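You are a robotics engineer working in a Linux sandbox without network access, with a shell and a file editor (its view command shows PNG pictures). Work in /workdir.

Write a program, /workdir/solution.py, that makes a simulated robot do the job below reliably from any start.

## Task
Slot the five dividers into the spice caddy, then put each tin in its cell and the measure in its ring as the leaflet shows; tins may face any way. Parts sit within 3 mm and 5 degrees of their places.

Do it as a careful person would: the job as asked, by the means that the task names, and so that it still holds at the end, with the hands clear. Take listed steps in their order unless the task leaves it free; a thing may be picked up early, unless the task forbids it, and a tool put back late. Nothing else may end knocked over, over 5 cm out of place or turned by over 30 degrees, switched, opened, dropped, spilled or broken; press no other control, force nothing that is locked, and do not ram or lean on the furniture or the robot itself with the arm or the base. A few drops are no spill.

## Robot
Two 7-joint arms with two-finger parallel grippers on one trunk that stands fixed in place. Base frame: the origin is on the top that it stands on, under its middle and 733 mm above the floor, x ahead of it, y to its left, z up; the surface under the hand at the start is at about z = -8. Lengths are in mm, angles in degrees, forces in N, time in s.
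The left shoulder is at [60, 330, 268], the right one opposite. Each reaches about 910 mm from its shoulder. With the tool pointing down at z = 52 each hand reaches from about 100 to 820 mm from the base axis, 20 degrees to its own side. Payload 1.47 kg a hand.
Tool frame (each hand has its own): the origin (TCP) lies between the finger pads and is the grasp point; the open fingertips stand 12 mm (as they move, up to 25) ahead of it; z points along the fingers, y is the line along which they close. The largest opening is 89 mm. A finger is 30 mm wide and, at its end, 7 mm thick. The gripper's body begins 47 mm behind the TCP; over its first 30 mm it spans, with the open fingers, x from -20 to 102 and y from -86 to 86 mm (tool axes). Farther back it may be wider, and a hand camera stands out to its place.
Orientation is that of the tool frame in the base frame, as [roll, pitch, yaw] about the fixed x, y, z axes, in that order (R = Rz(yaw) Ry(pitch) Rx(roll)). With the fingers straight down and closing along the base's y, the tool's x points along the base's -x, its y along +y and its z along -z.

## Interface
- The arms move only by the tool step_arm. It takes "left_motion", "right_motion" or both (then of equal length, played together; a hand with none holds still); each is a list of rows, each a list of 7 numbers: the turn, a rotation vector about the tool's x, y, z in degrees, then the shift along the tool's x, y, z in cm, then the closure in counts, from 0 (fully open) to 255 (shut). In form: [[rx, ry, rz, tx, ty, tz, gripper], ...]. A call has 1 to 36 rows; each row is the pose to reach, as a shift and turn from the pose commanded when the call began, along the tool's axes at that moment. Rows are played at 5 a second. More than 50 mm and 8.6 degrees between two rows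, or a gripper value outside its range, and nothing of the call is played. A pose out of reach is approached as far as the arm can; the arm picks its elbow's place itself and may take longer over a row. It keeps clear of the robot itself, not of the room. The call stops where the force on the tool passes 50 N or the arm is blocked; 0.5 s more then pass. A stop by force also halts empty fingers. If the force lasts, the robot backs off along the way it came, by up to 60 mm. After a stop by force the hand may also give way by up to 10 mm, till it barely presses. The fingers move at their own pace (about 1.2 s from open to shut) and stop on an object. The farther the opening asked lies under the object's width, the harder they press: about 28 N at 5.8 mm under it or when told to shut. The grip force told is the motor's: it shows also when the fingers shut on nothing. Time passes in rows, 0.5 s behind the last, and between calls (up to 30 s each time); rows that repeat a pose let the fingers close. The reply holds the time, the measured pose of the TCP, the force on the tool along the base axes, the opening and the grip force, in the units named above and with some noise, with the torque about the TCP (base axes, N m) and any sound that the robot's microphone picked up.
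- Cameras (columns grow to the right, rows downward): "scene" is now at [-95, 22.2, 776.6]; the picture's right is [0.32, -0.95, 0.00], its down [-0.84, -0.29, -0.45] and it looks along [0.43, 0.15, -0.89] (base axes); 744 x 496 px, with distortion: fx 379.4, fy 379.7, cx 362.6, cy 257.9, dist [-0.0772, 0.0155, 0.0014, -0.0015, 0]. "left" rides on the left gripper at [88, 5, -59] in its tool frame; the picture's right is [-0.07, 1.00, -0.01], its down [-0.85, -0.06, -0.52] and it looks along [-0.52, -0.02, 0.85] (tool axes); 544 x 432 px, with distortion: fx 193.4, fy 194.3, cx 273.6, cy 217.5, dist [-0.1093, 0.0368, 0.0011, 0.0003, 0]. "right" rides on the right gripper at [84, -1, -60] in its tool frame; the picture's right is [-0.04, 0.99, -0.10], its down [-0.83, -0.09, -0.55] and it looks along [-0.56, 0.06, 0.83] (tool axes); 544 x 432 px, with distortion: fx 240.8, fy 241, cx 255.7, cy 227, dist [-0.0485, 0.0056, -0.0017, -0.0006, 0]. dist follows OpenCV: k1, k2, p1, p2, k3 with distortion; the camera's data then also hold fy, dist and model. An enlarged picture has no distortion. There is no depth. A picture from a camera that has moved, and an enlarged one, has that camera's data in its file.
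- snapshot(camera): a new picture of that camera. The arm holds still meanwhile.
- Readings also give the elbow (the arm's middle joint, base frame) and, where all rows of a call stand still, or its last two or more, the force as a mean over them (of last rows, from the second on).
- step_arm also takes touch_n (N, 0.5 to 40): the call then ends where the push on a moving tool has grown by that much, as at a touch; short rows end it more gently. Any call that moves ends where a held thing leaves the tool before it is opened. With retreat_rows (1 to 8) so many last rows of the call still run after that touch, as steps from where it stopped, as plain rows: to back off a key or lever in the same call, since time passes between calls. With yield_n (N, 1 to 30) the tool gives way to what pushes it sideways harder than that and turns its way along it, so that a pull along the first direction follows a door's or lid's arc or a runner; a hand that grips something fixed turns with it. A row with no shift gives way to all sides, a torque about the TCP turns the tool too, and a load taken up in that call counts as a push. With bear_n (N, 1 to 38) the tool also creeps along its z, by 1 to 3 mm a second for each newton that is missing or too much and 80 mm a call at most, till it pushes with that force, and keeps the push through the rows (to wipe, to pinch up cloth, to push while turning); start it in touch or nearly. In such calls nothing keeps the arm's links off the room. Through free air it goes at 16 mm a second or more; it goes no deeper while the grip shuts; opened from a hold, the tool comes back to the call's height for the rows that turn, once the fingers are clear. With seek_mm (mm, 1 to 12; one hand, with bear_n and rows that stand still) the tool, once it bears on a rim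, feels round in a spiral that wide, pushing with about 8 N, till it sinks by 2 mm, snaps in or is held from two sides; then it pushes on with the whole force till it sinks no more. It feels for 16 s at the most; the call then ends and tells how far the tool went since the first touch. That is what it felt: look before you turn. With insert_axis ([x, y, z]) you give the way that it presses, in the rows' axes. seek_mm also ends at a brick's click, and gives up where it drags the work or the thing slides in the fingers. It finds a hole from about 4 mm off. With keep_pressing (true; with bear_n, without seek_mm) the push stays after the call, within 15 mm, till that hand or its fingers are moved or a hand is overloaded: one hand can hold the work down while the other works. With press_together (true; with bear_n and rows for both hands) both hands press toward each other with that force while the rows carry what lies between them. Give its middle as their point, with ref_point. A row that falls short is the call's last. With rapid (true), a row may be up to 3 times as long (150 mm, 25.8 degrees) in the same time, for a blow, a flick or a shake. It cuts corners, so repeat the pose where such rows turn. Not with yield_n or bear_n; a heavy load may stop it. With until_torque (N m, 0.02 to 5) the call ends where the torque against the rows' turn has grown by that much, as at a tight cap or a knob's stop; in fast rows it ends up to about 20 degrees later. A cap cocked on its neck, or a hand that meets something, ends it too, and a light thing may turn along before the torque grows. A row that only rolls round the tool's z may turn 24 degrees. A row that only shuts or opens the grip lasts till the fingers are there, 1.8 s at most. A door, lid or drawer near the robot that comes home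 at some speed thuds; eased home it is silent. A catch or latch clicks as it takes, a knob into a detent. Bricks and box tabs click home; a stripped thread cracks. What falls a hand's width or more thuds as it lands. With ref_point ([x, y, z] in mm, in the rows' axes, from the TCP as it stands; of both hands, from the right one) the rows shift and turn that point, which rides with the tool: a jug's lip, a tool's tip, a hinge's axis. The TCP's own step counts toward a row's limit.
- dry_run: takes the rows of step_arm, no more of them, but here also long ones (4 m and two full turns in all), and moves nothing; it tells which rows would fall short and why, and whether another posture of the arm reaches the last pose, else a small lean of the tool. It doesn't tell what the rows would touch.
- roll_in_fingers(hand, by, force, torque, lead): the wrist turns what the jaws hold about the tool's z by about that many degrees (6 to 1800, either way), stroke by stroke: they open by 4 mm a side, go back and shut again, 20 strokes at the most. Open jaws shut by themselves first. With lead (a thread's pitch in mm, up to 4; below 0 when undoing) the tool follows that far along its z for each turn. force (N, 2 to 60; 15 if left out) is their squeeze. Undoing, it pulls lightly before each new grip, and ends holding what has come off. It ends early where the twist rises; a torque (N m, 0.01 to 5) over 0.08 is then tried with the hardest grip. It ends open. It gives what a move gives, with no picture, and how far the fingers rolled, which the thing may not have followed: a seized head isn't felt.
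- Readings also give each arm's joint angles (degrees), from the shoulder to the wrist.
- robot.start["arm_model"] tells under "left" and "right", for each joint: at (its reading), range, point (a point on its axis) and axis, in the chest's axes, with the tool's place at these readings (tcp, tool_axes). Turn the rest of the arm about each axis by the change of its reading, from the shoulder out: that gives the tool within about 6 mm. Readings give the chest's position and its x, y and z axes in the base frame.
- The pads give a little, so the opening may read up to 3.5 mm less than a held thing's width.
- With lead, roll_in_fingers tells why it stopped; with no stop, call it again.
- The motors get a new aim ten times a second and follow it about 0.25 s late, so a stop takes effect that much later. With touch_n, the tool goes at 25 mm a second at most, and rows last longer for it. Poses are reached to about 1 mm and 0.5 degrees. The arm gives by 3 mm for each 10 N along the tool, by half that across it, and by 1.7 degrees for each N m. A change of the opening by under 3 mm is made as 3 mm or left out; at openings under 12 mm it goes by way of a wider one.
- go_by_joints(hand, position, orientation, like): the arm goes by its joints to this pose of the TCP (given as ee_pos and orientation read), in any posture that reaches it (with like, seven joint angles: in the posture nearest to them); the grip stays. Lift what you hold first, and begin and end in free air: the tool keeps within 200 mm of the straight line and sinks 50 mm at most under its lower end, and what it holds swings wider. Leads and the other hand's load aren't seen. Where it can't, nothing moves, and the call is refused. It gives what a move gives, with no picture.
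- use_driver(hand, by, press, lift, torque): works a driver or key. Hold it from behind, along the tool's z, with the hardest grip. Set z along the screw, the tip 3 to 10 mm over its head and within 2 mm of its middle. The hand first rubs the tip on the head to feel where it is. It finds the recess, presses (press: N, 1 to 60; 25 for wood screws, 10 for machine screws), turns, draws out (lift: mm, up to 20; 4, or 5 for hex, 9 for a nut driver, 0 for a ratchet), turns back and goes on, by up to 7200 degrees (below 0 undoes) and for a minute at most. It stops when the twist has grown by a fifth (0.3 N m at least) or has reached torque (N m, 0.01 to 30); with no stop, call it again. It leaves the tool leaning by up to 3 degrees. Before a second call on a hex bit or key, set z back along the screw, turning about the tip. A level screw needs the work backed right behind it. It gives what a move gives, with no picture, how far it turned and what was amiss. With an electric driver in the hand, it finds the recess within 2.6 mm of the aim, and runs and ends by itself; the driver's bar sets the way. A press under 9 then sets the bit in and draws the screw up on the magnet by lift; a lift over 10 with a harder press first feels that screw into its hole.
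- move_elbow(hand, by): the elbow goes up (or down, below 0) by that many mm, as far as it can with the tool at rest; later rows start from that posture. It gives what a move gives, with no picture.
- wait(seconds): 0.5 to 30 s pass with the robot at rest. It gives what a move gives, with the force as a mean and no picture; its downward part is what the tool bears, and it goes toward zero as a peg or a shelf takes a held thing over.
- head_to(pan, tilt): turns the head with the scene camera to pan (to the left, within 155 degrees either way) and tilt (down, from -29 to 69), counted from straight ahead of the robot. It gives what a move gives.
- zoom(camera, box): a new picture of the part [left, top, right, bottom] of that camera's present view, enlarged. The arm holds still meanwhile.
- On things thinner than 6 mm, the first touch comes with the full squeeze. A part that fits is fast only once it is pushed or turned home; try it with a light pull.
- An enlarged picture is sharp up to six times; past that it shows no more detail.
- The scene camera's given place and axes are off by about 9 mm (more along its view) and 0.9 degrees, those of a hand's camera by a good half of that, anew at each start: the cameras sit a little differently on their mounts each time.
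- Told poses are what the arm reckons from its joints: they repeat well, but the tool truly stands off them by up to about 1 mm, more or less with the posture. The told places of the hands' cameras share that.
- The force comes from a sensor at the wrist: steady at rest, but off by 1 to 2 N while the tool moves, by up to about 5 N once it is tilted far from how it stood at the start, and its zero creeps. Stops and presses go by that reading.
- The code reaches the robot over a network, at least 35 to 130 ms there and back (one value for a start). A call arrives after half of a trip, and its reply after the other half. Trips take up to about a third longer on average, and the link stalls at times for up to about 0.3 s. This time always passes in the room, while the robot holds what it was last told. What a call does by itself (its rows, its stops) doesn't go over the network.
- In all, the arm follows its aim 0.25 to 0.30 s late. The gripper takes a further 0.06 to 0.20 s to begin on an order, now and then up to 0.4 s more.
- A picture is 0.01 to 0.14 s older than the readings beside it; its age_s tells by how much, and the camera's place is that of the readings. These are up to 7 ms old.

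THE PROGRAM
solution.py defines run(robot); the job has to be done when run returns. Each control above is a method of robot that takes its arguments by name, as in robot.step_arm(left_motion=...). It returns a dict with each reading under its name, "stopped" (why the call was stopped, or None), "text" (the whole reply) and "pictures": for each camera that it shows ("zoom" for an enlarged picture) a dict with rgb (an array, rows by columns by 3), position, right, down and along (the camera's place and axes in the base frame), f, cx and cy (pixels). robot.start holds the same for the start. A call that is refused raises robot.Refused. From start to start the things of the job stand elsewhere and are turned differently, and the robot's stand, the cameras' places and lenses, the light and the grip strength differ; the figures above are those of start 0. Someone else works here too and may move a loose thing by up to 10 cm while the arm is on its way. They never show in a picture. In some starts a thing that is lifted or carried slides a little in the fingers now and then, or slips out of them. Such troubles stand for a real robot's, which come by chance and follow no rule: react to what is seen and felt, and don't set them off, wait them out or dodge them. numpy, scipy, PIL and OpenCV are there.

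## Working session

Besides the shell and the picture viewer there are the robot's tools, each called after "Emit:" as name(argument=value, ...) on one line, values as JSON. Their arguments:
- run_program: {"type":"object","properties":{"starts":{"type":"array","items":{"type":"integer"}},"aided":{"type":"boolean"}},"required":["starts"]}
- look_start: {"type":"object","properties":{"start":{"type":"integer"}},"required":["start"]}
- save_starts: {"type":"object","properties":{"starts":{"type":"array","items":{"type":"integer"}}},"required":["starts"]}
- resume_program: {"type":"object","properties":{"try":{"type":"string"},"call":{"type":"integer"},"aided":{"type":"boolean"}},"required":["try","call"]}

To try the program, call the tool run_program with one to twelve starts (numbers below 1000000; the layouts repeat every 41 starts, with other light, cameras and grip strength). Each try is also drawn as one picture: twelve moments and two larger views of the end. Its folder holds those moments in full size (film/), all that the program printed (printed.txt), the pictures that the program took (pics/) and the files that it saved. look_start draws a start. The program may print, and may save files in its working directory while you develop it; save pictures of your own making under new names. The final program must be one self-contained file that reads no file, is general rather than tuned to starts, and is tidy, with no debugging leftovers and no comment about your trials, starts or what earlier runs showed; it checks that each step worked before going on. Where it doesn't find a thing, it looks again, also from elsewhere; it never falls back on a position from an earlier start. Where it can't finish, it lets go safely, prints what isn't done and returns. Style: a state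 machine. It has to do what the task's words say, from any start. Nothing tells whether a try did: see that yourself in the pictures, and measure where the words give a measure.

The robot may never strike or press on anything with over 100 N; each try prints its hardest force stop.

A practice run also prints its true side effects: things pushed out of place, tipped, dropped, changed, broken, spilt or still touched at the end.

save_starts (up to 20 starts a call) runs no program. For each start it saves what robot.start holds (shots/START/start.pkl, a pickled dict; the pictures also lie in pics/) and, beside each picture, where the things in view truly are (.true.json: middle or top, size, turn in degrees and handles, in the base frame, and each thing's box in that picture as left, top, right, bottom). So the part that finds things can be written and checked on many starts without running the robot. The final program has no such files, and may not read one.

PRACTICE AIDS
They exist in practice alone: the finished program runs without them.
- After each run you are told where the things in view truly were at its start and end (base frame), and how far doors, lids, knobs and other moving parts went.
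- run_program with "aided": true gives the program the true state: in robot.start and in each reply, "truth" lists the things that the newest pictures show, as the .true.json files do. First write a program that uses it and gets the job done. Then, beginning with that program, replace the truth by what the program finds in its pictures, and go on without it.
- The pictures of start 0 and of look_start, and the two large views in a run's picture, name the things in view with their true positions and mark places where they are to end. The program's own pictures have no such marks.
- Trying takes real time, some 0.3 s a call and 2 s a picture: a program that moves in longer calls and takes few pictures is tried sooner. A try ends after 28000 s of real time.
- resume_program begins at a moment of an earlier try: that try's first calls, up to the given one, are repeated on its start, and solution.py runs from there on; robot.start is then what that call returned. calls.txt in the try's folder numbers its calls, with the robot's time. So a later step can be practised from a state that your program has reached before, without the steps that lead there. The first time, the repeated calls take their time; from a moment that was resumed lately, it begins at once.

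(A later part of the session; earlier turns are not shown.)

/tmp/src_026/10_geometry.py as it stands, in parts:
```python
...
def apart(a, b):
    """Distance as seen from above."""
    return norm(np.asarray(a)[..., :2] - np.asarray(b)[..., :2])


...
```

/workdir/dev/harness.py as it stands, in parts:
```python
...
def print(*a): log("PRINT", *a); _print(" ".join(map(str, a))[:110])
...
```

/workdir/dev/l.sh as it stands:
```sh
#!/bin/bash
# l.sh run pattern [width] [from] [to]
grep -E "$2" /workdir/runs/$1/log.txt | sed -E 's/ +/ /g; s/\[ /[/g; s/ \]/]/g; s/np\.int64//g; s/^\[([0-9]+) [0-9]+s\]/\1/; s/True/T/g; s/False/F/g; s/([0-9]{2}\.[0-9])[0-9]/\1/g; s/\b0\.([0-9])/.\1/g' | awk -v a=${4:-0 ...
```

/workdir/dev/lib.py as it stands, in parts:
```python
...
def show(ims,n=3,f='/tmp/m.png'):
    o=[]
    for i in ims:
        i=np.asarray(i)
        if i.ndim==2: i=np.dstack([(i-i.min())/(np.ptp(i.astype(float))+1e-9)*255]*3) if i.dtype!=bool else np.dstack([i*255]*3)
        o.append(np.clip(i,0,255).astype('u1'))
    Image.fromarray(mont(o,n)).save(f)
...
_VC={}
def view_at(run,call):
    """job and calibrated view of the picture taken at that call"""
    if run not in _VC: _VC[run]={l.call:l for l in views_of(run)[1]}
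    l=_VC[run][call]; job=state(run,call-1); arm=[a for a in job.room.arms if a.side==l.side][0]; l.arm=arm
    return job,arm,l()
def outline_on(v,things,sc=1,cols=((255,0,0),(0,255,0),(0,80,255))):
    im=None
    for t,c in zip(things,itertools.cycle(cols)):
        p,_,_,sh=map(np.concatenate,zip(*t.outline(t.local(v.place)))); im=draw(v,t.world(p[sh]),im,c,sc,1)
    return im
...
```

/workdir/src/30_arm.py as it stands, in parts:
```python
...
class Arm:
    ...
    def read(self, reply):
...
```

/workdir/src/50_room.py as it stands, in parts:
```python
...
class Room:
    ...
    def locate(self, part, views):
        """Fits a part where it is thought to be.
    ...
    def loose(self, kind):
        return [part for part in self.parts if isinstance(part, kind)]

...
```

```bash
cd /workdir && cat src/25_things.py; cat dev/lib.py
```

```text
# ---------------------------------------------------------------- things

def box_surface(low, high, step):
    ticks = [np.linspace(a, b, int(np.ceil((b - a) / step)) + 1) for a, b in zip(low, high)]
    grid = np.stack(np.meshgrid(*ticks), -1).reshape(-1, 3)
    return grid[np.any((grid == low) | (grid == high), 1)]


def straight_edge(a, b, normal, shown, count):
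    a, b = np.array(a, float), np.array(b, float)
    return (np.linspace(a, b, count), np.tile(normal, (count, 1)), np.tile(unit(b - a), (count, 1)),
            np.full(count, shown))


class Thing:
    """A rigid thing. Its shape is given in its own axes at nominal size."""
    tone, hidden_below = None, -np.inf

    def __init__(self, place, axes, scale):
        self.place, self.axes, self.scale = np.array(place, float), axes, scale

    @property
    def yaw(self):
        return bearing(self.axes[:, 0])

    def world(self, points):
        return self.place + np.asarray(points) @ self.axes.T * self.scale

    def local(self, points):
        return (np.asarray(points) - self.place) @ self.axes / self.scale

    def put(self, place, axes):
        other = copy.copy(self)
        other.place, other.axes = place, axes
        return other

    def nudged(self, change):
        """A copy that is shifted along, and turned about, its own axes, and grown by a percentage."""
        other = self.put(self.place + self.axes @ change[:3], self.axes @ turn_by(change[3:6]))
        other.scale = self.scale * (1 + change[6] / 100)
        return other

    def edges_in(self, view, reach):
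        points, normals, tangents, shown = map(np.concatenate, zip(*self.outline(self.local(view.place))))
        places = self.world(points)
        return points, Edges(view, places, normals @ self.axes.T, tangents @ self.axes.T,
                             shown & (places[:, 2] > self.hidden_below), reach, self.tone)

    def fitted(self, views, spread, reaches):
        """The thing moved so that its outline fits the pictures, and the share of it that does.

        spread tells how far each figure of nudged() may stray. Six more entries let the
        camera's mount vary too; the views then keep the corrected mount.
        """
        spread = np.r_[spread, np.zeros(13 - len(spread))]
        free, mounts = spread > 0, [view.mount for view in views]

        def varied(values):
            change = np.zeros(13)
            change[free] = values
            if free[7:].any():
                for view, mount in zip(views, mounts):
                    view.remount(mount + change[7:])
            return self.nudged(change)

        def misses(values):
            thing = varied(values)
            return np.concatenate([edges.misses(thing.world(points)) for points, edges in matches])

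        def cost(values):
            miss = misses(values) / max(0.25, reach / 6)
            return np.r_[np.sign(miss) * np.sqrt(np.log1p(miss * miss)), values / spread[free]]

        best = np.zeros(free.sum())
        for reach in reaches:
            matches = [varied(best).edges_in(view, reach) for view in views]
            if sum(edges.found.sum() for _, edges in matches) < 8:
                return self, 0.0
            best = least_squares(cost, best, max_nfev=15).x
        grain = np.concatenate([edges.grain[edges.found] for _, edges in matches])
        good = np.sum(np.abs(misses(best)) < np.maximum(reaches[-1] / 2, 0.9 * grain))
        return varied(best), good / max(sum(edges.in_sight.sum() for _, edges in matches), 20)


class Caddy(Thing):
    """Its origin is the middle of its rim; the ring is at the +x end, on the -y side."""
    tone = staticmethod(warm_lightness)
    HALF_X, HALF_Y, HEIGHT, DEPTH = 130.0, 100.0, 38.0, 28.0
    RING, RING_RADIUS = np.array([149.0, -60.0, -15.5]), 20.0
    CELLS = np.array([(x, y, 0.0) for y in (60, 0, -60) for x in (-90, -30, 30, 90)])

    def outline(self, eye):
        x, y = self.HALF_X, self.HALF_Y
        for s in (1, -1):
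            yield straight_edge((s * x, 6 - y, 0), (s * x, y - 6, 0), (s, 0, 0), s * eye[0] < x, 32)
            yield straight_edge((6 - x, s * y, 0), (x - 6, s * y, 0), (0, s, 0), s * eye[1] < y, 40)

    def count_by_side(self, points):
        """How many of these points of its outline lie on its ends, and how many on its long sides."""
        ends = np.sum(np.abs(points[:, 0]) == self.HALF_X)
        return ends, len(points) - ends

    def sides_in_sight(self, view):
        points, normals, _, shown = map(np.concatenate, zip(*self.outline(self.local(view.place))))
        free = view.sample(self.world([points + 2 * normals, points - 2 * normals]))[1].all(0)
        return self.count_by_side(points[shown & free])

    def support(self, view):
        """How many points of its outline a picture bears out: most in sight of its ends and long sides, or none."""
        points, edges = self.edges_in(view, 1.5)
        counts = self.count_by_side(points[edges.found][np.abs(edges.misses(self.world(points))) < 1])
        return sum(counts) * all(count >= max(8, 0.6 * most) for count, most in zip(counts, self.sides_in_sight(view)))

    def corners(self, margin=0.0):
        return self.world(box_corners(np.array([(-130, -100, -self.HEIGHT), (130, 100, 0)]), margin))

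    def covers(self, point, margin=0.0):
        return bool(np.all(np.abs(self.local(point)[:2]) < np.array([self.HALF_X, self.HALF_Y]) + margin))

    def surface(self):
        x, y = self.HALF_X, self.HALF_Y
        rims = [box_surface((k - x, k - y, -20), (x - k, y - k, 20), 5) for k in (0, 10)]
        return self.world(np.concatenate([rim[rim[:, 2] == 0] for rim in rims]
                                         + [self.RING + self.RING_RADIUS * spokes(24)]))


class Leaflet(Thing):
    """A sheet that leans back on a stand. The origin is the middle of its foot; x is its right."""
    tone = staticmethod(lightness)
    HALF, LENGTH = 210.0, 297.0
    SLOPE, FACING = np.array([0, 0.5, 0.866]), np.array([0, -0.866, 0.5])

    def sheet(self, middle, half, step):
        """A patch on the sheet, upright as it is read."""
        return Patch(self.world([middle[0], 0, 0] + middle[1] * self.SLOPE), half, step,
                     self.axes[:, 0] * self.scale, -self.axes @ self.SLOPE * self.scale)

    def faces(self, view):
        return unit(self.local(view.place) - 100 * self.SLOPE) @ self.FACING > 0.25

    def outline(self, eye):
        shown = eye @ self.FACING > 0
        yield straight_edge((5 - self.HALF, 0, 0), (self.HALF - 5, 0, 0), -self.SLOPE, shown, 30)
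        for s in (1, -1):
            foot = np.array([s * self.HALF, 0, 0])
            yield straight_edge(foot + 5 * self.SLOPE, foot + 290 * self.SLOPE, (s, 0, 0), shown, 30)

    def surface(self):
        return self.sheet((0, self.LENGTH / 2), (self.HALF, self.LENGTH / 2), 10).points.reshape(-1, 3)


class Part(Thing):
    """A thing that goes into the caddy. Its origin is the middle of its top.

    SPINS are the turns about its z that leave it as it was. To come and go, the fingers
    open by SLACK on each side of it.
    """
    name, HEIGHT, WIDTH, SPINS, SLACK, MOST_ROLL = "", 0.0, 0.0, (), 4.0, 22.0
    colour = None

    @property
    def middle(self):
        return self.world(-UP * self.HEIGHT / 2)

    @property
    def foot(self):
        return at_height(self.middle, self.surface()[:, 2].min())

    @property
    def lean(self):
        return np.degrees(np.arccos(np.clip(self.axes[2, 2], -1, 1)))

    @property
    def lies(self):
        return self.lean > 45

    @property
    def span(self):
        """Of a hold, which is a part in a tool's frame: how far it keeps the fingers apart."""
        return np.ptp(self.surface()[:, 1])

    @property
    def opening(self):
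        return self.span + 2 * self.SLACK

    def surroundings(self, margin=20.0):
        return self.surface()[:, None] + margin * spokes(4)

    def gap_to(self, other):
        return cKDTree(self.surface()).query(other.surface())[0].min()

    def overlaps(self, other):
        return np.min(norm(self.core()[:, None] - other.core())) < 0.4 * (self.WIDTH + other.WIDTH)

    def held(self, tilt, depth, offset=0.0):
        """The part in the frame of a tool that grips it at that tilt, so deep and so far off its middle.

        The part's x points from its middle toward the grip.
        """
        axes = axes_of(make_pose(np.zeros(3), 180 * (offset < 0), tilt)).T
        pads = (tip_lead(self.WIDTH * self.scale) - 6) * UP
        return self.put(pads - axes @ [abs(offset), 0, 6 - depth + min(abs(tilt), 30) / 10], axes)

    def tool_poses(self, hold, spins):
        """Where a tool stands that has this hold on the part, for each of the spins."""
        axes = self.axes @ Rotation.from_rotvec(np.outer(spins, UP), degrees=True).as_matrix() @ hold.axes.T
        return pose_from(self.place - axes @ hold.place, axes)

    def spun_like(self, other):
        """The part with the spin that brings its x nearest to the other's."""
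        turns = [self.axes @ turn_by(spin * UP) for spin in self.SPINS]
        return self.put(self.place, max(turns, key=lambda axes: axes[:, 0] @ other.axes[:, 0]))


class Divider(Part):
    """Its length lies along x."""
    HEIGHT, WIDTH, SPINS, SLACK, MOST_ROLL = 28.0, 6.0, (0, 180), 3.2, 45.0
    HALF, BEVEL, GRIP_OFFSETS, NOTCHES, NOTCHED_EDGE = 0.0, 0.0, (), (), 1

    def core(self):
        return self.world(np.linspace(-self.HALF, self.HALF, 50)[:, None] * [1, 0, 0] - UP * self.HEIGHT / 2)

    def grip_offsets(self):
        return [0] + [side * offset for offset in self.GRIP_OFFSETS for side in (1, -1)]

    def holds(self):
        """The ways to hold it, with their costs."""
        for tilt, depth, offset in itertools.product((0, 12, -12, 24, -24, 36), (17, 7), self.grip_offsets()):
            yield abs(tilt) / 8 + (17 - depth) / 3 + abs(offset) / 20, self.held(tilt, depth, offset * self.scale)

    def edge_holds(self):
        """The ways to hold it by its edges, just as it lies, with their costs."""
        for tilt, turn, offset in itertools.product((0, 14, -14, 28), (0, 180), self.grip_offsets()):
            axes = axes_of(make_pose(np.zeros(3), self.yaw + turn, tilt))
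            section = self.world([(offset, y * self.WIDTH, z * self.HEIGHT) for y in (0.5, -0.5) for z in (0, -1)])
            tips = np.array([-15 * np.sign(tilt), 0, tip_lead(self.HEIGHT) - 1])
            tcp = at_height(section.mean(0), section[:, 2].min()) - axes @ tips
            yield abs(tilt) / 4 + abs(offset) / 30, self.put((self.place - tcp) @ axes, axes.T @ self.axes)

    def instead_of(self, other, yaws):
        """A list with the divider as it would stand where another part stood, if there is room for it."""
        fits = isinstance(other, Divider) and not other.lies and other.HALF >= self.HALF
        return [self.put(other.place, other.axes)] if fits else []

    def located(self, views):
        """Fits it where it is thought to be. A fit counts only as far as the pictures show its ends or notches.

        If it lies flat, the notches also tell which edge is its top.
        """
        if not self.lies:
            part, share = self.fitted(views, [8, 4, 1.5, 0, 0.5, 3], (6, 4, 3))
            share *= part.borne_out(views, lambda x, z: np.abs(x) == self.HALF).sum() >= 3
            return part, share * (np.clip(1.45 * part.end_contrast(views), 0, 1) if self.tone else 1)
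        part, _ = self.fitted(views, [10, 8, 4, 12, 3, 4], (8, 4, 2.5))
        turned = part.put(part.world(-self.HEIGHT * UP), part.axes @ turn_by([0, 180, 0]))
        fits = []
        for way in (self, part, turned):
            way, share = way.fitted(views, [5, 3, 2, 12, 1, 2], (4, 3, 2))
            notches = way.borne_out(views, lambda x, z: (np.abs(x) < self.HALF) & (z % self.HEIGHT > 0))
            fits.append((way, (share + notches.sum() / max(len(notches), 10)) / 2))
        return max(fits, key=lambda fit: fit[1])

    def borne_out(self, views, chosen):
        """For each chosen point of its outline that is in sight, whether the pictures show an edge there."""
        matches = [self.edges_in(view, 2) for view in views]
        return np.concatenate([edges.found[edges.in_sight & chosen(*points.T[::2])] for points, edges in matches])

    def end_contrast(self, views):
        """How clearly the colour of its top runs up to both ends and no farther; a half if the pictures don't tell."""
        steps = np.multiply.outer([1, -1], self.HALF + np.outer([-1, 1], np.linspace(7, 20, 6)))
        alike, seen = np.zeros((2, 2, 2))
        for view in views:
            top, shown = view.sample(self.core() + self.place - self.middle)
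            colours, there = view.sample(self.world(steps[..., None] * [1, 0, 0]))
            if shown.any():
                alike += np.sum(there & (norm(log_colour(colours) - np.median(log_colour(top[shown]), 0)) < 0.3), -1)
                seen += there.sum(-1)
        inside, beyond = ((alike + 0.5) / (seen + 1)).T
        return np.min(inside - beyond)

    def notch_edges(self, eye):
        y, middle, way = np.sign(eye[1]) * self.WIDTH / 2, -self.HEIGHT / 2, self.NOTCHED_EDGE
        for x, s in itertools.product(self.NOTCHES, (1, -1)):
            side = np.array([x + 3.5 * s, y, middle])
            yield straight_edge(side + 3 * way * UP, side + 10 * way * UP, (-s, 0, 0), True, 3)
            yield straight_edge((x, y, middle), (x + s, y, middle), (0, 0, way), True, 1)

    def outline(self, eye):
        x, y, z = self.HALF, self.WIDTH / 2, self.HEIGHT
        for s, t in itertools.product((1, -1), repeat=2):
            level = z * (t - 1) / 2
            top, face, end = t * (eye[2] - level) > 0, s * eye[1] > y, t * eye[0] > x
            yield straight_edge((5 - x, s * y, level), (x - 5, s * y, level), (0, s, t), top != face, 30)
            yield straight_edge((t * x, s * y, -6), (t * x, s * y, 6 - z), (t, s, 0),
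                                face != end and abs(eye[1]) > 0.3 * abs(eye[2]), 4)
            level = min(level, -self.BEVEL)
            yield straight_edge((s * x, -0.5, level), (s * x, 0.5, level), (s, 0, t), top != (s * eye[0] > x), 4)
        if self.lies:
            yield from self.notch_edges(eye)

    def surface(self):
        corner = np.array([self.HALF, self.WIDTH / 2, 0])
        return self.world(box_surface(-corner - self.HEIGHT * UP, corner, 6))


class LongDivider(Divider):
    name, HALF, BEVEL, GRIP_OFFSETS = "long divider", 124.5, 2.0, (30, 80, 112)
    NOTCHES, NOTCHED_EDGE = (-60, 0, 60), 1


class ShortDivider(Divider):
    name, HALF, GRIP_OFFSETS = "short divider", 94.5, (8, 30, 54, 62, 82)
    NOTCHES, NOTCHED_EDGE = (-30, 30), -1


def lying_toward(yaw):
    return turn_by(UP * yaw) @ turn_by([0, 90, 0])


class Cylinder(Part):
    """TOLERANCE is how far off the middle of its seat it may be seen to stand."""
    SPINS, GRIP_DEPTH, TOLERANCE = np.arange(0, 360, 7.5), 17.0, 2.4

    def core(self):
< truncated lines 325-338 >
..._ground(self, tilt):
        """The offset of a grip that keeps the fingers' corners clear of what it lies on."""
        overhang = np.abs(heading(tilt)) @ [15, 6, 0] - (self.WIDTH / 2 - 5)
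        return -np.sign(tilt) * max(overhang, 0) if self.lies else 0.0

    def instead_of(self, other, yaws):
        """The cylinder as it would stand, or lie toward each of the yaws, where another one was."""
        if not isinstance(other, Cylinder):
            return []
        if not yaws:
            return [self.put(other.foot + self.HEIGHT * self.scale * UP, np.eye(3))]
        middle = other.foot + self.WIDTH * self.scale / 2 * UP
        return [self.put(middle + self.HEIGHT * self.scale / 2 * heading(yaw), lying_toward(yaw)) for yaw in yaws]

    def located(self, views):
        """Fits it where it is thought to be.

        If it is thought to be upright, it takes a clearly better fit to raise or tip it. A lean needs two pictures.
        """
        spread, reaches = [5, 5, 2, 8, 8], (6, 3, 1.6)
        if self.lies:
            return self.fitted(views, spread, reaches)
        best = self.put(self.place, np.eye(3)).fitted(views, [5, 5, 0.3], reaches)
        if len(views) == 1 and best[1] < 0.8:
            nearby = (best[0].put(best[0].place + shift, np.eye(3)) for shift in 3.5 * spokes(8))
            rival = max((guess.fitted(views, [3, 3, 0.3], (2, 1.6)) for guess in nearby), key=lambda fit: fit[1])
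            best = rival if rival[1] > best[1] + 0.2 else best
        tries = [(best[0], spread[:3])] if best[1] < 0.9 else []
        if len(views) > 1:
            tips = 13 * spokes(6) if best[1] < 0.8 else []
            tries += [(self, spread)] + [(best[0].nudged(np.r_[0, 0, 0, tip, 0]), spread) for tip in tips]
        head_start = 0.06 if self.lean < 15 else -0.15
        for guess, freedom in tries:
            part, share = guess.fitted(views, freedom, reaches)
            if not 0 < part.lean < 4 and share > best[1] + head_start * (best[0].lean == 0):
                best = part, share
        return best

    def located_in_hand(self, view):
        """Fits it as it hangs under the camera; if it has slid in the fingers, from several guesses."""
        spread, reaches = [1.5, 1, 2, 0, 0.7], (3, 1.6)
        fits = [self.fitted([view], spread, reaches)]
        if fits[0][1] < 0.8:
            for x, z, pitch in itertools.product((0, 5, -5), (0, -5, -10), (0, 8, -8)):
                part, share = self.nudged(np.array([x, 0, z, 0, pitch, 0, 0])).fitted([view], [3, 1, 3, 0, 4], reaches)
                fits.append((part, share - 0.1))
        return max(fits, key=lambda fit: fit[1])

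    @staticmethod
    def circle(eye, radius, z, shown, sense=1):
        """shown(facing) picks the points by how squarely the wall below them faces the eye."""
        normals = spokes(36)
        points = radius * normals + z * UP
        facing = np.sum(unit(eye - points) * normals, 1)
        return points, sense * normals, np.cross(UP, normals), shown(facing)

    @staticmethod
    def flanks(eye, radius, top, bottom):
        off = norm(eye[:2])
        for s in (1, -1):
            normal = heading(bearing(eye) + s * np.degrees(np.arccos(min(radius / off, 1))))
            yield straight_edge(radius * normal + top * UP, radius * normal + bottom * UP, normal,
                                off > radius + 0.2 * abs(eye[2]), 6)

    def surface(self):
        rings = [self.WIDTH / 2 * spokes(32) - depth * UP for depth in np.linspace(0, self.HEIGHT, 9)]
        return self.world(np.concatenate(rings + [self.WIDTH / 4 * spokes(8)]))


class Tin(Cylinder):
    name, HEIGHT, WIDTH, WALL_DEPTH, LABEL = "tin", 56.0, 44.5, 35.0, (24.3, 47.3)

    @staticmethod
    def wall_tone(colours):
        return colours.min(-1) / 200

    def outline(self, eye):
        yield self.circle(eye, self.WIDTH / 2, -1, lambda facing: facing * np.sign(eye[2]) < 0.02)
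        yield self.circle(eye, self.WIDTH / 2, -13.6, lambda facing: facing > norm(eye) / 800)
        for depth in self.LABEL:
            yield self.circle(eye, self.WIDTH / 2 - 0.45, -depth, lambda facing: facing > 0.12)
        yield from self.flanks(eye, self.WIDTH / 2 - 0.45, -27, -44)

    def lid(self):
        grid = Patch(np.zeros(3), 18, 0.5).points
        return self.world(grid[norm(grid) < 18])

    def lid_colour(self, view):
        """The lid's colour in a picture, or None if it isn't in sight.

        Its lightness is judged by its lettering, which is white on dark lids and dark on light ones.
        """
        colours, seen = view.sample(self.lid())
        if seen.mean() < 0.8 or unit(self.local(view.place))[2] < 0.3:
            return None
        colours = colours[seen] / view.tint
        low, middle, high = np.percentile(colours.mean(1), [3, 50, 97])
        white = np.percentile(colours.max(1), 97) * (1 + 0.25 * (high - middle) / (high - low + 1))
        return np.median(colours, 0) * 240 / white


class Measure(Cylinder):
    name, HEIGHT, WIDTH, WALL_DEPTH, BORE = "measure", 40.0, 28.5, 20.0, 22.9
    GRIP_DEPTH, TOLERANCE = 14.0, 3.0

    @staticmethod
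    def wall_tone(colours):
        return 1.5 * (colours[..., 1] - colours[..., 2]) / (colours[..., 1] + 10)

    def outline(self, eye):
        yield self.circle(eye, self.WIDTH / 2, 0, lambda facing: (facing > 0) | (eye[2] > 0))
        yield self.circle(eye, self.BORE / 2, 0, lambda facing: np.full(36, unit(eye)[2] > 0.4), -1)
        yield self.circle(eye, self.WIDTH / 2, 1.5 - self.HEIGHT, lambda facing: facing > 0.3)
        yield from self.flanks(eye, self.WIDTH / 2, -8, 5 - self.HEIGHT)


class Seat:
    """A place in the caddy that a step of the leaflet fills. foot is the spot on which the part stands."""

    def __init__(self, step, name, kind, foot, yaw=0.0, colour=None):
        self.step, self.name, self.kind, self.colour = step, name, kind, colour
        self.foot, self.yaw = at_height([*foot[:2], 0], -Caddy.DEPTH), yaw
        self.filled = False

    def part(self, caddy):
        top = caddy.world(self.foot + self.kind.HEIGHT * UP)
        return self.kind(top, caddy.axes @ turn_by(self.yaw * UP), caddy.scale)


class Spot:
    """A level place where a part can stay for a while."""

    def __init__(self, placed):
        self.placed = placed

    def part(self, caddy):
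        return self.placed


def list_seats(colours):
    return ([Seat(1, f"long divider {i + 1}", LongDivider, (0, y)) for i, y in enumerate((30, -30))]
            + [Seat(2, f"short divider {i + 1}", ShortDivider, (x, 0), 90) for i, x in enumerate((-60, 0, 60))]
            + [Seat(3 + i // 4, f"tin {i % 4 + 1} of row {i // 4 + 1}", Tin, cell, colour=colour)
               for i, (cell, colour) in enumerate(zip(Caddy.CELLS, colours))]
            + [Seat(6, "measure", Measure, Caddy.RING)])


import sys,glob,json,pickle,os,time
sys.path.insert(0,'/workdir/dev')
from mont import mont
from PIL import Image
for _f in sorted(glob.glob('/workdir/src/*.py')): exec(compile(open(_f).read(),_f,'exec'))
np.set_printoptions(precision=2,suppress=True,linewidth=200)
def log(*a): print(*a)
def loadpic(f):
    d=json.load(open(f[:-4]+'.json')); d['rgb']=np.array(Image.open(f).convert('RGB')); return d
def show(ims,n=3,f='/tmp/m.png'):
    o=[]
    for i in ims:
        i=np.asarray(i)
        if i.ndim==2: i=np.dstack([(i-i.min())/(np.ptp(i.astype(float))+1e-9)*255]*3) if i.dtype!=bool else np.dstack([i*255]*3)
        o.append(np.clip(i,0,255).astype('u1'))
    Image.fromarray(mont(o,n)).save(f)
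def draw(view,pts,im=None,col=(255,0,0),sc=1,r=0):
    if im is None:
        im=cv2.resize(view.rgb*(0.6+0.4*view.free[...,None]),None,fx=sc,fy=sc,interpolation=cv2.INTER_CUBIC).clip(0,255).astype('u1')
    for p in view.project(np.reshape(pts,(-1,3))):
        p=(p+.5)*sc-.5
        if np.abs(p).max()<1e4: cv2.circle(im,(int(round(p[0])),int(round(p[1]))),r,col,-1)
    return im
def label(im,t,pos=(3,14),col=(255,0,0),s=.5):
    im=np.ascontiguousarray(np.clip(im,0,255).astype('u1')); cv2.putText(im,str(t),(int(pos[0]),int(pos[1])),0,s,col,1); return im
def record(run):
    """list of (name,kw,reply) with rgb file names filled in"""
    run=run if '/' in run else '/workdir/runs/'+run
    f=open(run+'/rec.pkl','rb'); R=[]
    while True:
        try: R.append(pickle.load(f))
        except EOFError: break
    files=sorted(glob.glob(run+'/pics/*.png'),key=lambda x:int(os.path.basename(x).split('_')[0]))
    by={}
    for x in files: by.setdefault(os.path.basename(x)[:-4].split('_')[1],[]).append(x)
    need={}
    for n,kw,r in R:
        if isinstance(r,dict):
            for k,p in r['pictures'].items(): need.setdefault(k,[]).append(p)
    for k in need:
        if len(need[k])!=len(by.get(k,[])): print('pic count',k,len(need[k]),len(by.get(k,[])))
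        for p,x in zip(need[k][::-1],by.get(k,[])[::-1]): p['file']=x
    return R
def full(r):
    r=dict(r); r['pictures']={k:dict(p,rgb=np.array(Image.open(p['file']).convert('RGB'))) for k,p in r['pictures'].items()}
    return r
def truth(s):
    th={}
    for k in (s%41,s%41+41):
      for c in ['scene','left','right']:
        f=f'/workdir/shots/{k}/pics/000_{c}.true.json'
        if os.path.exists(f):
            for t in json.load(open(f))['things']:
                if not any(u['name']==t['name'] and apart(u['centre'],t['centre'])<5 for u in th.values()): th[len(th)]=t
    return list(th.values())
class Fake:
    class Refused(Exception): pass
def views_of(run,mounts=None):
    """arms and the hand views of a recorded run; each view has .side .pose .call .opening"""
    R=record(run); r=Fake(); r.start=full(R[0][2]); V=[]; f=f'/workdir/runs/{run}/first.txt'; n=int(open(f).read()) if os.path.exists(f) else 0
    arms={a.side:a for a in state(run,n,r).room.arms} if n else {s:Arm(r,s) for s in('left','right')}
    for name,kw,rep in R[1:]:
        if not isinstance(rep,dict): continue
        n+=1
        for s,a in arms.items():
            if s+'_ee_pos' in rep: a.read(rep)
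        if name in('snapshot','zoom') and kw['camera'] in arms:
            a=arms[kw['camera']]; V.append(Lazy(a,rep,n,name))
    return arms,V
class Lazy:
    def __init__(s,a,rep,n,name): s.arm=a; s.side=a.side; s.pose=a.pose.copy(); s.opening=a.opening; s.rep=rep; s.call=n; s.name=name
    def __call__(s):
        a=s.arm; p=list(full(s.rep)['pictures'].values())[0]; a.pose,a.opening=s.pose,s.opening
        a.robot.snapshot=lambda camera:{'pictures':{camera:p}}
        v=a.look(); v.call=s.call; v.side=s.side; v.pose=s.pose; return v
def true_caddy(s):
    t=[t for t in truth(s) if t['name'].startswith('bamboo')][0]; k=t['size'][0]/300
    return at_height(t['centre']-20*k*heading(t['yaw']),t['foot_top_z'][1]),t['yaw'],k,t['foot_top_z'][0]
S7=[1,3,4,8,10,13,16,22,28,29,30,37]
import re
def calibrated(run,key='calibrated'):
    arms,L=views_of(run); cad={}
    for l in open(f'/workdir/runs/{run}/log.txt'):
        if '] '+key in l:
            side=l.split()[3]; n=[float(x) for x in re.findall(r'-?\d+\.?\d*',l.split(side)[1])]
            arms[side].mount=np.array(n[-6:]); cad[side]=Caddy(n[1:4],turn_by(UP*n[4]),n[5]/100)
    return arms,{l.call:l for l in L},cad
def grid(im,n):
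    im=im.copy(); im[::n,::4]=(0,0,255); im[::4,::n]=(0,0,255); return im
def ray(v,px):
    K=np.array([[v.focal[0],0,v.centre[0]],[0,v.focal[1],v.centre[1]],[0,0,1]])
    u=cv2.undistortPoints(np.array([[px]],float),K,v.distortion)[0,0]; return unit(v.axes@np.r_[u,1])
def tri(*a):
    A=np.zeros((3,3));b=np.zeros(3)
    for v,px in a: d=ray(v,px); M=np.eye(3)-np.outer(d,d); A+=M; b+=M@v.place
    return np.linalg.solve(A,b)
NAMES='caraway cayenne cinnamon fennel garlic juniper nigella oregano paprika poppy sumac turmeric'.split()
def true_room(s):
    r=Fake(); r.start=pickle.load(open(f'/workdir/shots/{s}/start.pkl','rb')); room=Room(r)
    p,yaw,k,tz=true_caddy(s); room.caddy=Caddy(p,turn_by(UP*yaw),k)
    f=f'/workdir/dev/leaf{s}.pkl'
    if not os.path.exists(f):
        V=[View(r.start['pictures']['scene'])]+[a.lens for a in room.arms]
        L=find_leaflet(V,room.caddy,tz); pickle.dump(L and (L.place,L.axes),open(f,'wb'))
    L=pickle.load(open(f,'rb')); room.leaflet=L and Leaflet(*L,1.0); sg=1 if tz>-90 else -1
    if not L or abs(wrap(room.leaflet.yaw+90*sg))>16: room.leaflet=Leaflet(at_height(p+[190*sg,0,0],tz),turn_by(-90*sg*UP),1.0)
    for t in truth(s):
        kind=Tin if t['name'].endswith(' tin') else LongDivider if 'long' in t['name'] else ShortDivider if 'short' in t['name'] else Measure if 'measure' in t['name'] else None
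        if kind:
            ax=turn_by(UP*t['yaw'])@turn_by([0,t['tilt'],0]); q=kind(t['centre']+ax[:,2]*kind.HEIGHT*k/2,ax,k); q.true=t['name']; room.parts.append(q)
    room.seats=list_seats(NAMES)
    return room

import io,zlib
class _U(pickle.Unpickler):
    def persistent_load(s,p): return globals()[p[1]] if p[0]=='c' else s.robot if p[0]=='r' else np.zeros(p[1],np.float32)
def states(run):
    f=open(f'/workdir/runs/{run}/states.pkl','rb'); S=[]
    while True:
        try: S.append(pickle.load(f))
        except EOFError: return S
def state(run,call,robot=None):
    """the job as it was when it last entered a state at or before that call"""
    n,name,b=[s for s in states(run) if s[0]<=call][-1]
    u=_U(io.BytesIO(zlib.decompress(b))); u.robot=robot or Fake(); job=Job.__new__(Job); job.__dict__.update(u.load()); job.entered=(n,name); return job
_VC={}
def view_at(run,call):
    """job and calibrated view of the picture taken at that call"""
    if run not in _VC: _VC[run]={l.call:l for l in views_of(run)[1]}
    l=_VC[run][call]; job=state(run,call-1); arm=[a for a in job.room.arms if a.side==l.side][0]; l.arm=arm
    return job,arm,l()
def outline_on(v,things,sc=1,cols=((255,0,0),(0,255,0),(0,80,255))):
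    im=None
    for t,c in zip(things,itertools.cycle(cols)):
        p,_,_,sh=map(np.concatenate,zip(*t.outline(t.local(v.place)))); im=draw(v,t.world(p[sh]),im,c,sc,1)
    return im
Transfer.__new__.__defaults__=(True,)

def replay(run,end,quiet=True):
    global log
    view_at(run,end); V=[view_at(run,c) for c in [c for c in _VC[run] if c<=end][-3:]]; job,arm,_=V[0]; V=[v[2] for v in V]
    l=[x for x in open(f'/workdir/runs/{run}/log.txt') if x.startswith(f'[{end} ') and 'scanned' in x][0]
    g=np.array([float(x) for x in l.split('[')[2].split(']')[0].split()])
    log=lambda *a: print(*[round(float(x),2) if isinstance(x,float) else x for x in a]) if a[0]=='scanned' or not quiet else None
    return job,arm,V,g
def scan_ends(run): return [int(x[1:].split()[0]) for x in open(f'/workdir/runs/{run}/log.txt') if 'scanned' in x]
def up(run,upto):
    job=state(run,upto)
    if not hasattr(job.room,'lifted'): job.room.lifted=[state(run,n).transfer.part for n,name,_ in states(run) if name=='grasp' and n<upto]
    return job
def sh(t): print(t and (round(float(t.cost),1),t.arm.side,t.part.name,t.pick,t.place,type(t.goal).__name__,t.hold.place))
Arm.zero=np.zeros((2,3))
```

```bash
cd /workdir && grep -n "def locate" -A48 src/50_room.py; dev/l.sh 045_start174 "." 130 88 300 | grep -v -E "lid|work|dip|slide|caddy \[|found (tin|measure).*F$" | head -70
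```

```text
82:    def locate(self, part, views):
83-        """Fits a part where it is thought to be.
84-
85-        A divider stands out against its tray, but elsewhere it is easily mistaken, so that its fit counts for less.
86-        A cylinder in a cell shows only above the rim, and is likely to lean if its top is far off the middle.
87-        """
88-        part, trust = copy.copy(part), 1.0
89-        part.hidden_below = -np.inf
90-        if isinstance(part, Divider):
91-            part.tone, trust = (None, 0.88) if self.astray(part) else (warm_lightness, 1.0)
92-        elif self.caddy.covers(part.middle) and not part.lies:
93-            part.hidden_below = self.caddy.place[2] + 6
94-            off = min(at_height(part.place - self.caddy.world(Caddy.CELLS), 0), key=norm)
95-            if part.lean == 0 and norm(off) > 8:
96-                part.axes = turn_by(1.5 * np.cross(UP, off))
97-        part, share = part.located(views) if views else (part, 0.0)
98-        return part, trust * share
99-
100-    def astray(self, part):
101-        """Whether a part has fallen over, or is a divider that stands on other wood."""
102-        raised = self.caddy.covers(part.middle) or part.foot[2] > self.table + 15
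103-        return part.lies or isinstance(part, Divider) and raised
104-
105-    def slotted(self, part):
106-        """A loose divider as the slots in which it stands align it, or None if it stands in none."""
107-        for seat in self.empty_seats(type(part)) if isinstance(part, Divider) and not part.lies else []:
108-            seated = seat.part(self.caddy)
109-            if np.abs(seated.local(part.core())[:, 1]).max() < 5 and part.foot[2] < self.caddy.place[2] - 5:
110-                return seated.put(at_height(seated.place, part.place[2]), seated.axes)
111-        return None
112-
113-    def confirm(self, part, views):
114-        """Whether the pictures show a loose part about where it was. A good fit is noted as its place."""
115-        seen, share = self.locate(part, views)
116-        there = share > 0.55 and apart(seen.middle, part.middle) < 5
117-        if there and share > 0.75:
118-            part.place, part.axes = seen.place, seen.axes
119-        return there
120-
121-    def without(self, parts):
122-        """The room as it would be with these loose parts taken away."""
123-        other = copy.copy(self)
124-        other.parts = [part for part in self.parts if part not in parts]
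125-        return other
126-
127-    def loose(self, kind):
128-        return [part for part in self.parts if isinstance(part, kind)]
129-
130-    def empty_seats(self, kind=Part):
96 found tin [473.1 307.2 -149.9] .0 .91 T
96 found tin [534.1 220.1 -149.7] .0 .89 T
96 found tin [485.5 382.3 -149.6] .0 .84 T
96 found tin [546.5 295.3 -149.8] .0 .93 T
96 found tin [693.4 271.3 -149.2] .0 .97 T
96 found tin [619.7 283.2 -149.4] .0 .99 T
96 found tin [680.9 196.1 -149.4] .0 .95 T
96 found tin [705.5 346.4 -148.8] .0 .87 T
96 found tin [810.1 169.1 -151.7] .0 .81 T
96 found tin [460.5 232.0 -150.5] .0 .94 T
96 found tin [632.1 358.5 -149.5] .0 .9 T
96 found tin [555.2 362.8 -156.4] 89.0 .97 T
96 found measure [546.7 349.9 -162.4] 101.3 .52 T
96 found measure [327.2 233.7 -163.6] 89.9 .58 T
96 scanned [642.3 279.0 -179.4] 3 [0, 0, 11, 0]
107 found measure [629.6 -298.4 -157.4] .0 .86 T
107 found long divider [478.2 -407.8 -162.6] .11 .79 T
107 found short divider [501.6 -327.0 -162.2] .04 .84 T
107 found short divider [512.3 -286.4 -162.8] .05 .96 T
107 found short divider [489.9 -367.4 -162.4] .04 .95 T
107 found long divider [478.1 -407.7 -162.5] .12 .79 F
107 found short divider [512.4 -286.5 -162.7] .05 .96 F
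107 found short divider [489.8 -367.3 -162.2] .06 .95 F
107 found short divider [501.6 -327.1 -162.1] .02 .86 F
107 found long divider [461.0 -450.5 -133.2] .04 .52 T
107 found long divider [492.5 -49.2 -131.5] .02 .61 T
107 found short divider [484.6 -83.4 -131.7] .6 .55 T
107 scanned [539.1 -393.1 -179.4] 3 [1, 3, 11, 1]
114 second look tin [555.2 362.6 -155.3] 88.7 .9 T
122 second look long divider [492.6 -47.1 -130.9] .1 .46 T
128 second look long divider [465.6 -454.1 -138.2] .14 .78 T
128 identify 198
163 choose 
163 PLAN long divider long divider 2 right 4.01 T [469.3 -455.1 -116.7 -15.0 -11.8 -0.] [609.0 -58.0 -135.4 77.1 -12. -0.]
163 approach 
173 close [-1.79 -.26 .73] .08 .51
173 TROUBLE the long divider is not where it was
173 recover 
178 search 198
183 POSTURE [-23.8 .5 15.2 134.9 0. 39.5 -.8] [-8.6 .61 0. 134.8 .09 39.5 -.76]
188 found long divider [478.4 -408.1 -162.6] .02 .96 F
188 found short divider [512.2 -285.9 -163.5] .09 .95 F
188 found short divider [501.0 -326.4 -163.6] .06 .99 F
188 found short divider [490.0 -367.0 -163.7] .07 .99 F
188 found short divider [548.1 -168.5 -164.5] .08 .51 F
188 found long divider [477.5 -406.4 -127.9] .21 .59 T
188 found short divider [489.0 -368.2 -134.6] .0 .57 T
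188 scanned [469.7 -454.7 -180.7] 3 [1, 3, 12, 1]
194 second look long divider [469.5 -405.2 -118.0] .02 .37 F
204 scanned [640.7 279.9 -180.7] 3 [1, 3, 12, 1]
215 found short divider [548.2 -168.1 -165.8] .15 .56 F
215 found long divider [478.7 -408.1 -163.9] .02 .84 F
215 found short divider [501.3 -326.9 -163.6] .11 .81 F
215 found short divider [512.3 -285.9 -164.5] .06 .95 F
215 found short divider [490.1 -367.6 -163.6] .04 .93 F
215 found short divider [472.0 -454.2 -134.9] .1 .59 T
215 found short divider [485.4 -457.8 -134.9] .15 .6 T
215 found short divider [465.5 -410.9 -139.6] .21 .56 T
215 found long divider [488.6 -41.5 -125.2] .46 .62 T
215 found short divider [479.3 -84.8 -124.5] .15 .57 T
215 scanned [537.5 -392.1 -180.7] 3 [1, 3, 12, 1]
221 second look long divider [483.9 -44.2 -129.6] .25 .42 T
230 found short divider [512.0 -286.2 -163.1] .29 .96 F
230 found short divider [498.1 -284.4 -127.1] .25 .54 T
230 found short divider [479.1 -362.4 -128.1] .12 .52 T
230 found short divider [445.3 -447.6 -135.6] .04 .62 T
230 scanned [359.6 -364.8 -180.7] 3 [1, 3, 12, 1]
239 found short divider [537.4 -412.1 -132.9] .04 .52 T
239 scanned [761.8 -446.8 -180.7] 3 [1, 3, 12, 1]
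248 found long divider [478.6 -407.8 -163.3] .32 .94 F
```

```bash
cd /workdir && cat > /tmp/a.py <<'E'
exec(open('/workdir/dev/lib.py').read())
ims=[]
run='045_start173'
for c in (126,132,137):
    job,arm,v=view_at(run,c)
    tin=min(job.room.loose(Tin),key=lambda t:apart(t.middle,[410,115,0]))
    seen,share=job.room.locate(tin,[v]); print(tin.middle,tin.lean,tin.place,seen.middle,seen.lean,seen.place,share)
    ims.append(outline_on(v,[tin,seen]))
run='045_start174'
view_at(run,107)
for c in [c for c in _VC[run] if c<=107][-3:]:
    job,arm,v=view_at(run,c); ims.append(v.rgb)
show(ims)
E
python3 /tmp/a.py; grep -n "def upright_guesses" -B2 -A40 src/40_finding.py
```

```text
[ 410.45  115.1  -141.36] 13.660578911577865 [ 408.77  121.74 -113.21] [ 408.46  121.46 -142.  ] 0.0 [ 408.46  121.46 -113.03] 0.9444444444444444
[ 410.45  115.1  -141.36] 13.660578911577865 [ 408.77  121.74 -113.21] [ 409.33  121.84 -142.05] 0.0 [ 409.33  121.84 -113.08] 0.9166666666666666
[ 410.45  115.1  -141.36] 13.660578911577865 [ 408.77  121.74 -113.21] [ 408.98  119.17 -142.05] 0.0 [ 408.98  119.17 -113.08] 0.9166666666666666
165-
166-
167:def upright_guesses(family, views, ground, half, caddy):
168-    """Dividers on edge under the wooden ridges in sight, the clearest first."""
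169-    patch = Patch(ground + family.HEIGHT * caddy.scale * UP, half, 2)
170-    wood = blend(views, patch.points, woodiness)[0]
171-    yaws, kinds = np.arange(0.0, 180.0, 1.5), (LongDivider, ShortDivider)
172-    best, choice = np.zeros(wood.shape, np.float32), np.zeros((*wood.shape, 2), int)
173-    for i, yaw in enumerate(yaws):
174-        beside = np.maximum(*(slide(wood, *(s * 5.5 * heading(yaw + 90)[:2])) for s in (1, -1)))
175-        ridge = np.clip(5 * (wood - beside) / (wood + beside + 0.6), -0.2, 1) + np.minimum(wood, 2) / 5 - 0.6
176-        for j, kind in enumerate(kinds):
177-            score = line_mean(ridge, yaw, kind.HALF * caddy.scale) * kind.HALF / 100
178-            choice[score > best] = i, j
179-            best = np.maximum(best, score)
180-    found = [(patch.at(column, row), *choice[row, column]) for _, column, row in peaks(best, 5, 0.25)]
181-    return [[kinds[j](place, turn_by(UP * yaws[i]), caddy.scale)] for place, i, j in found]
182-
183-
184-def wooden_strips(view, patch, width, length):
185-    """Plain wooden strips between two edges, as (score, middle, yaw)."""
186-    field = blend([view], patch.points, edge_directions)[0]
187-    plain = np.minimum(blend([view], patch.points, woodiness)[0], 1) - norm(field)
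188-    best, yaws = np.zeros(plain.shape, np.float32), np.zeros(plain.shape)
189-    for yaw in np.arange(0.0, 180.0, 1.5):
190-        side = heading(yaw + 90)[:2] * width / 2 / patch.step
191-        edge = field @ np.float32(heading(2 * yaw + 180)[:2])
192-        strip = np.minimum(slide(edge, *side), slide(edge, *-side))
193-        strip += np.min([slide(plain, *(k * side)) for k in (-0.4, 0, 0.4)], 0)
194-        score = line_mean(strip / 2, yaw, length / patch.step)
195-        yaws[score > best] = yaw
196-        best = np.maximum(best, score)
197-    return [(score, patch.at(column, row), yaws[row, column]) for score, column, row in peaks(best, 8, 0.45)[:10]]
198-
199-
200-def flat_guesses(kind, views, ground, half, caddy):
201-    """For each wooden strip in one of the pictures, the ways in which a divider might lie flat there."""
202-    def lying(a, b):
203-        along = unit(b - a)
204-        top = unit(np.cross(along, UP))
205-        return kind((a + b + top * kind.HEIGHT * caddy.scale - kind.WIDTH * UP) / 2, np.c_[along, np.cross(top, along), top], caddy.scale)
206-
207-    found, patch = [], Patch(ground + 25 * UP, half, 2)
```

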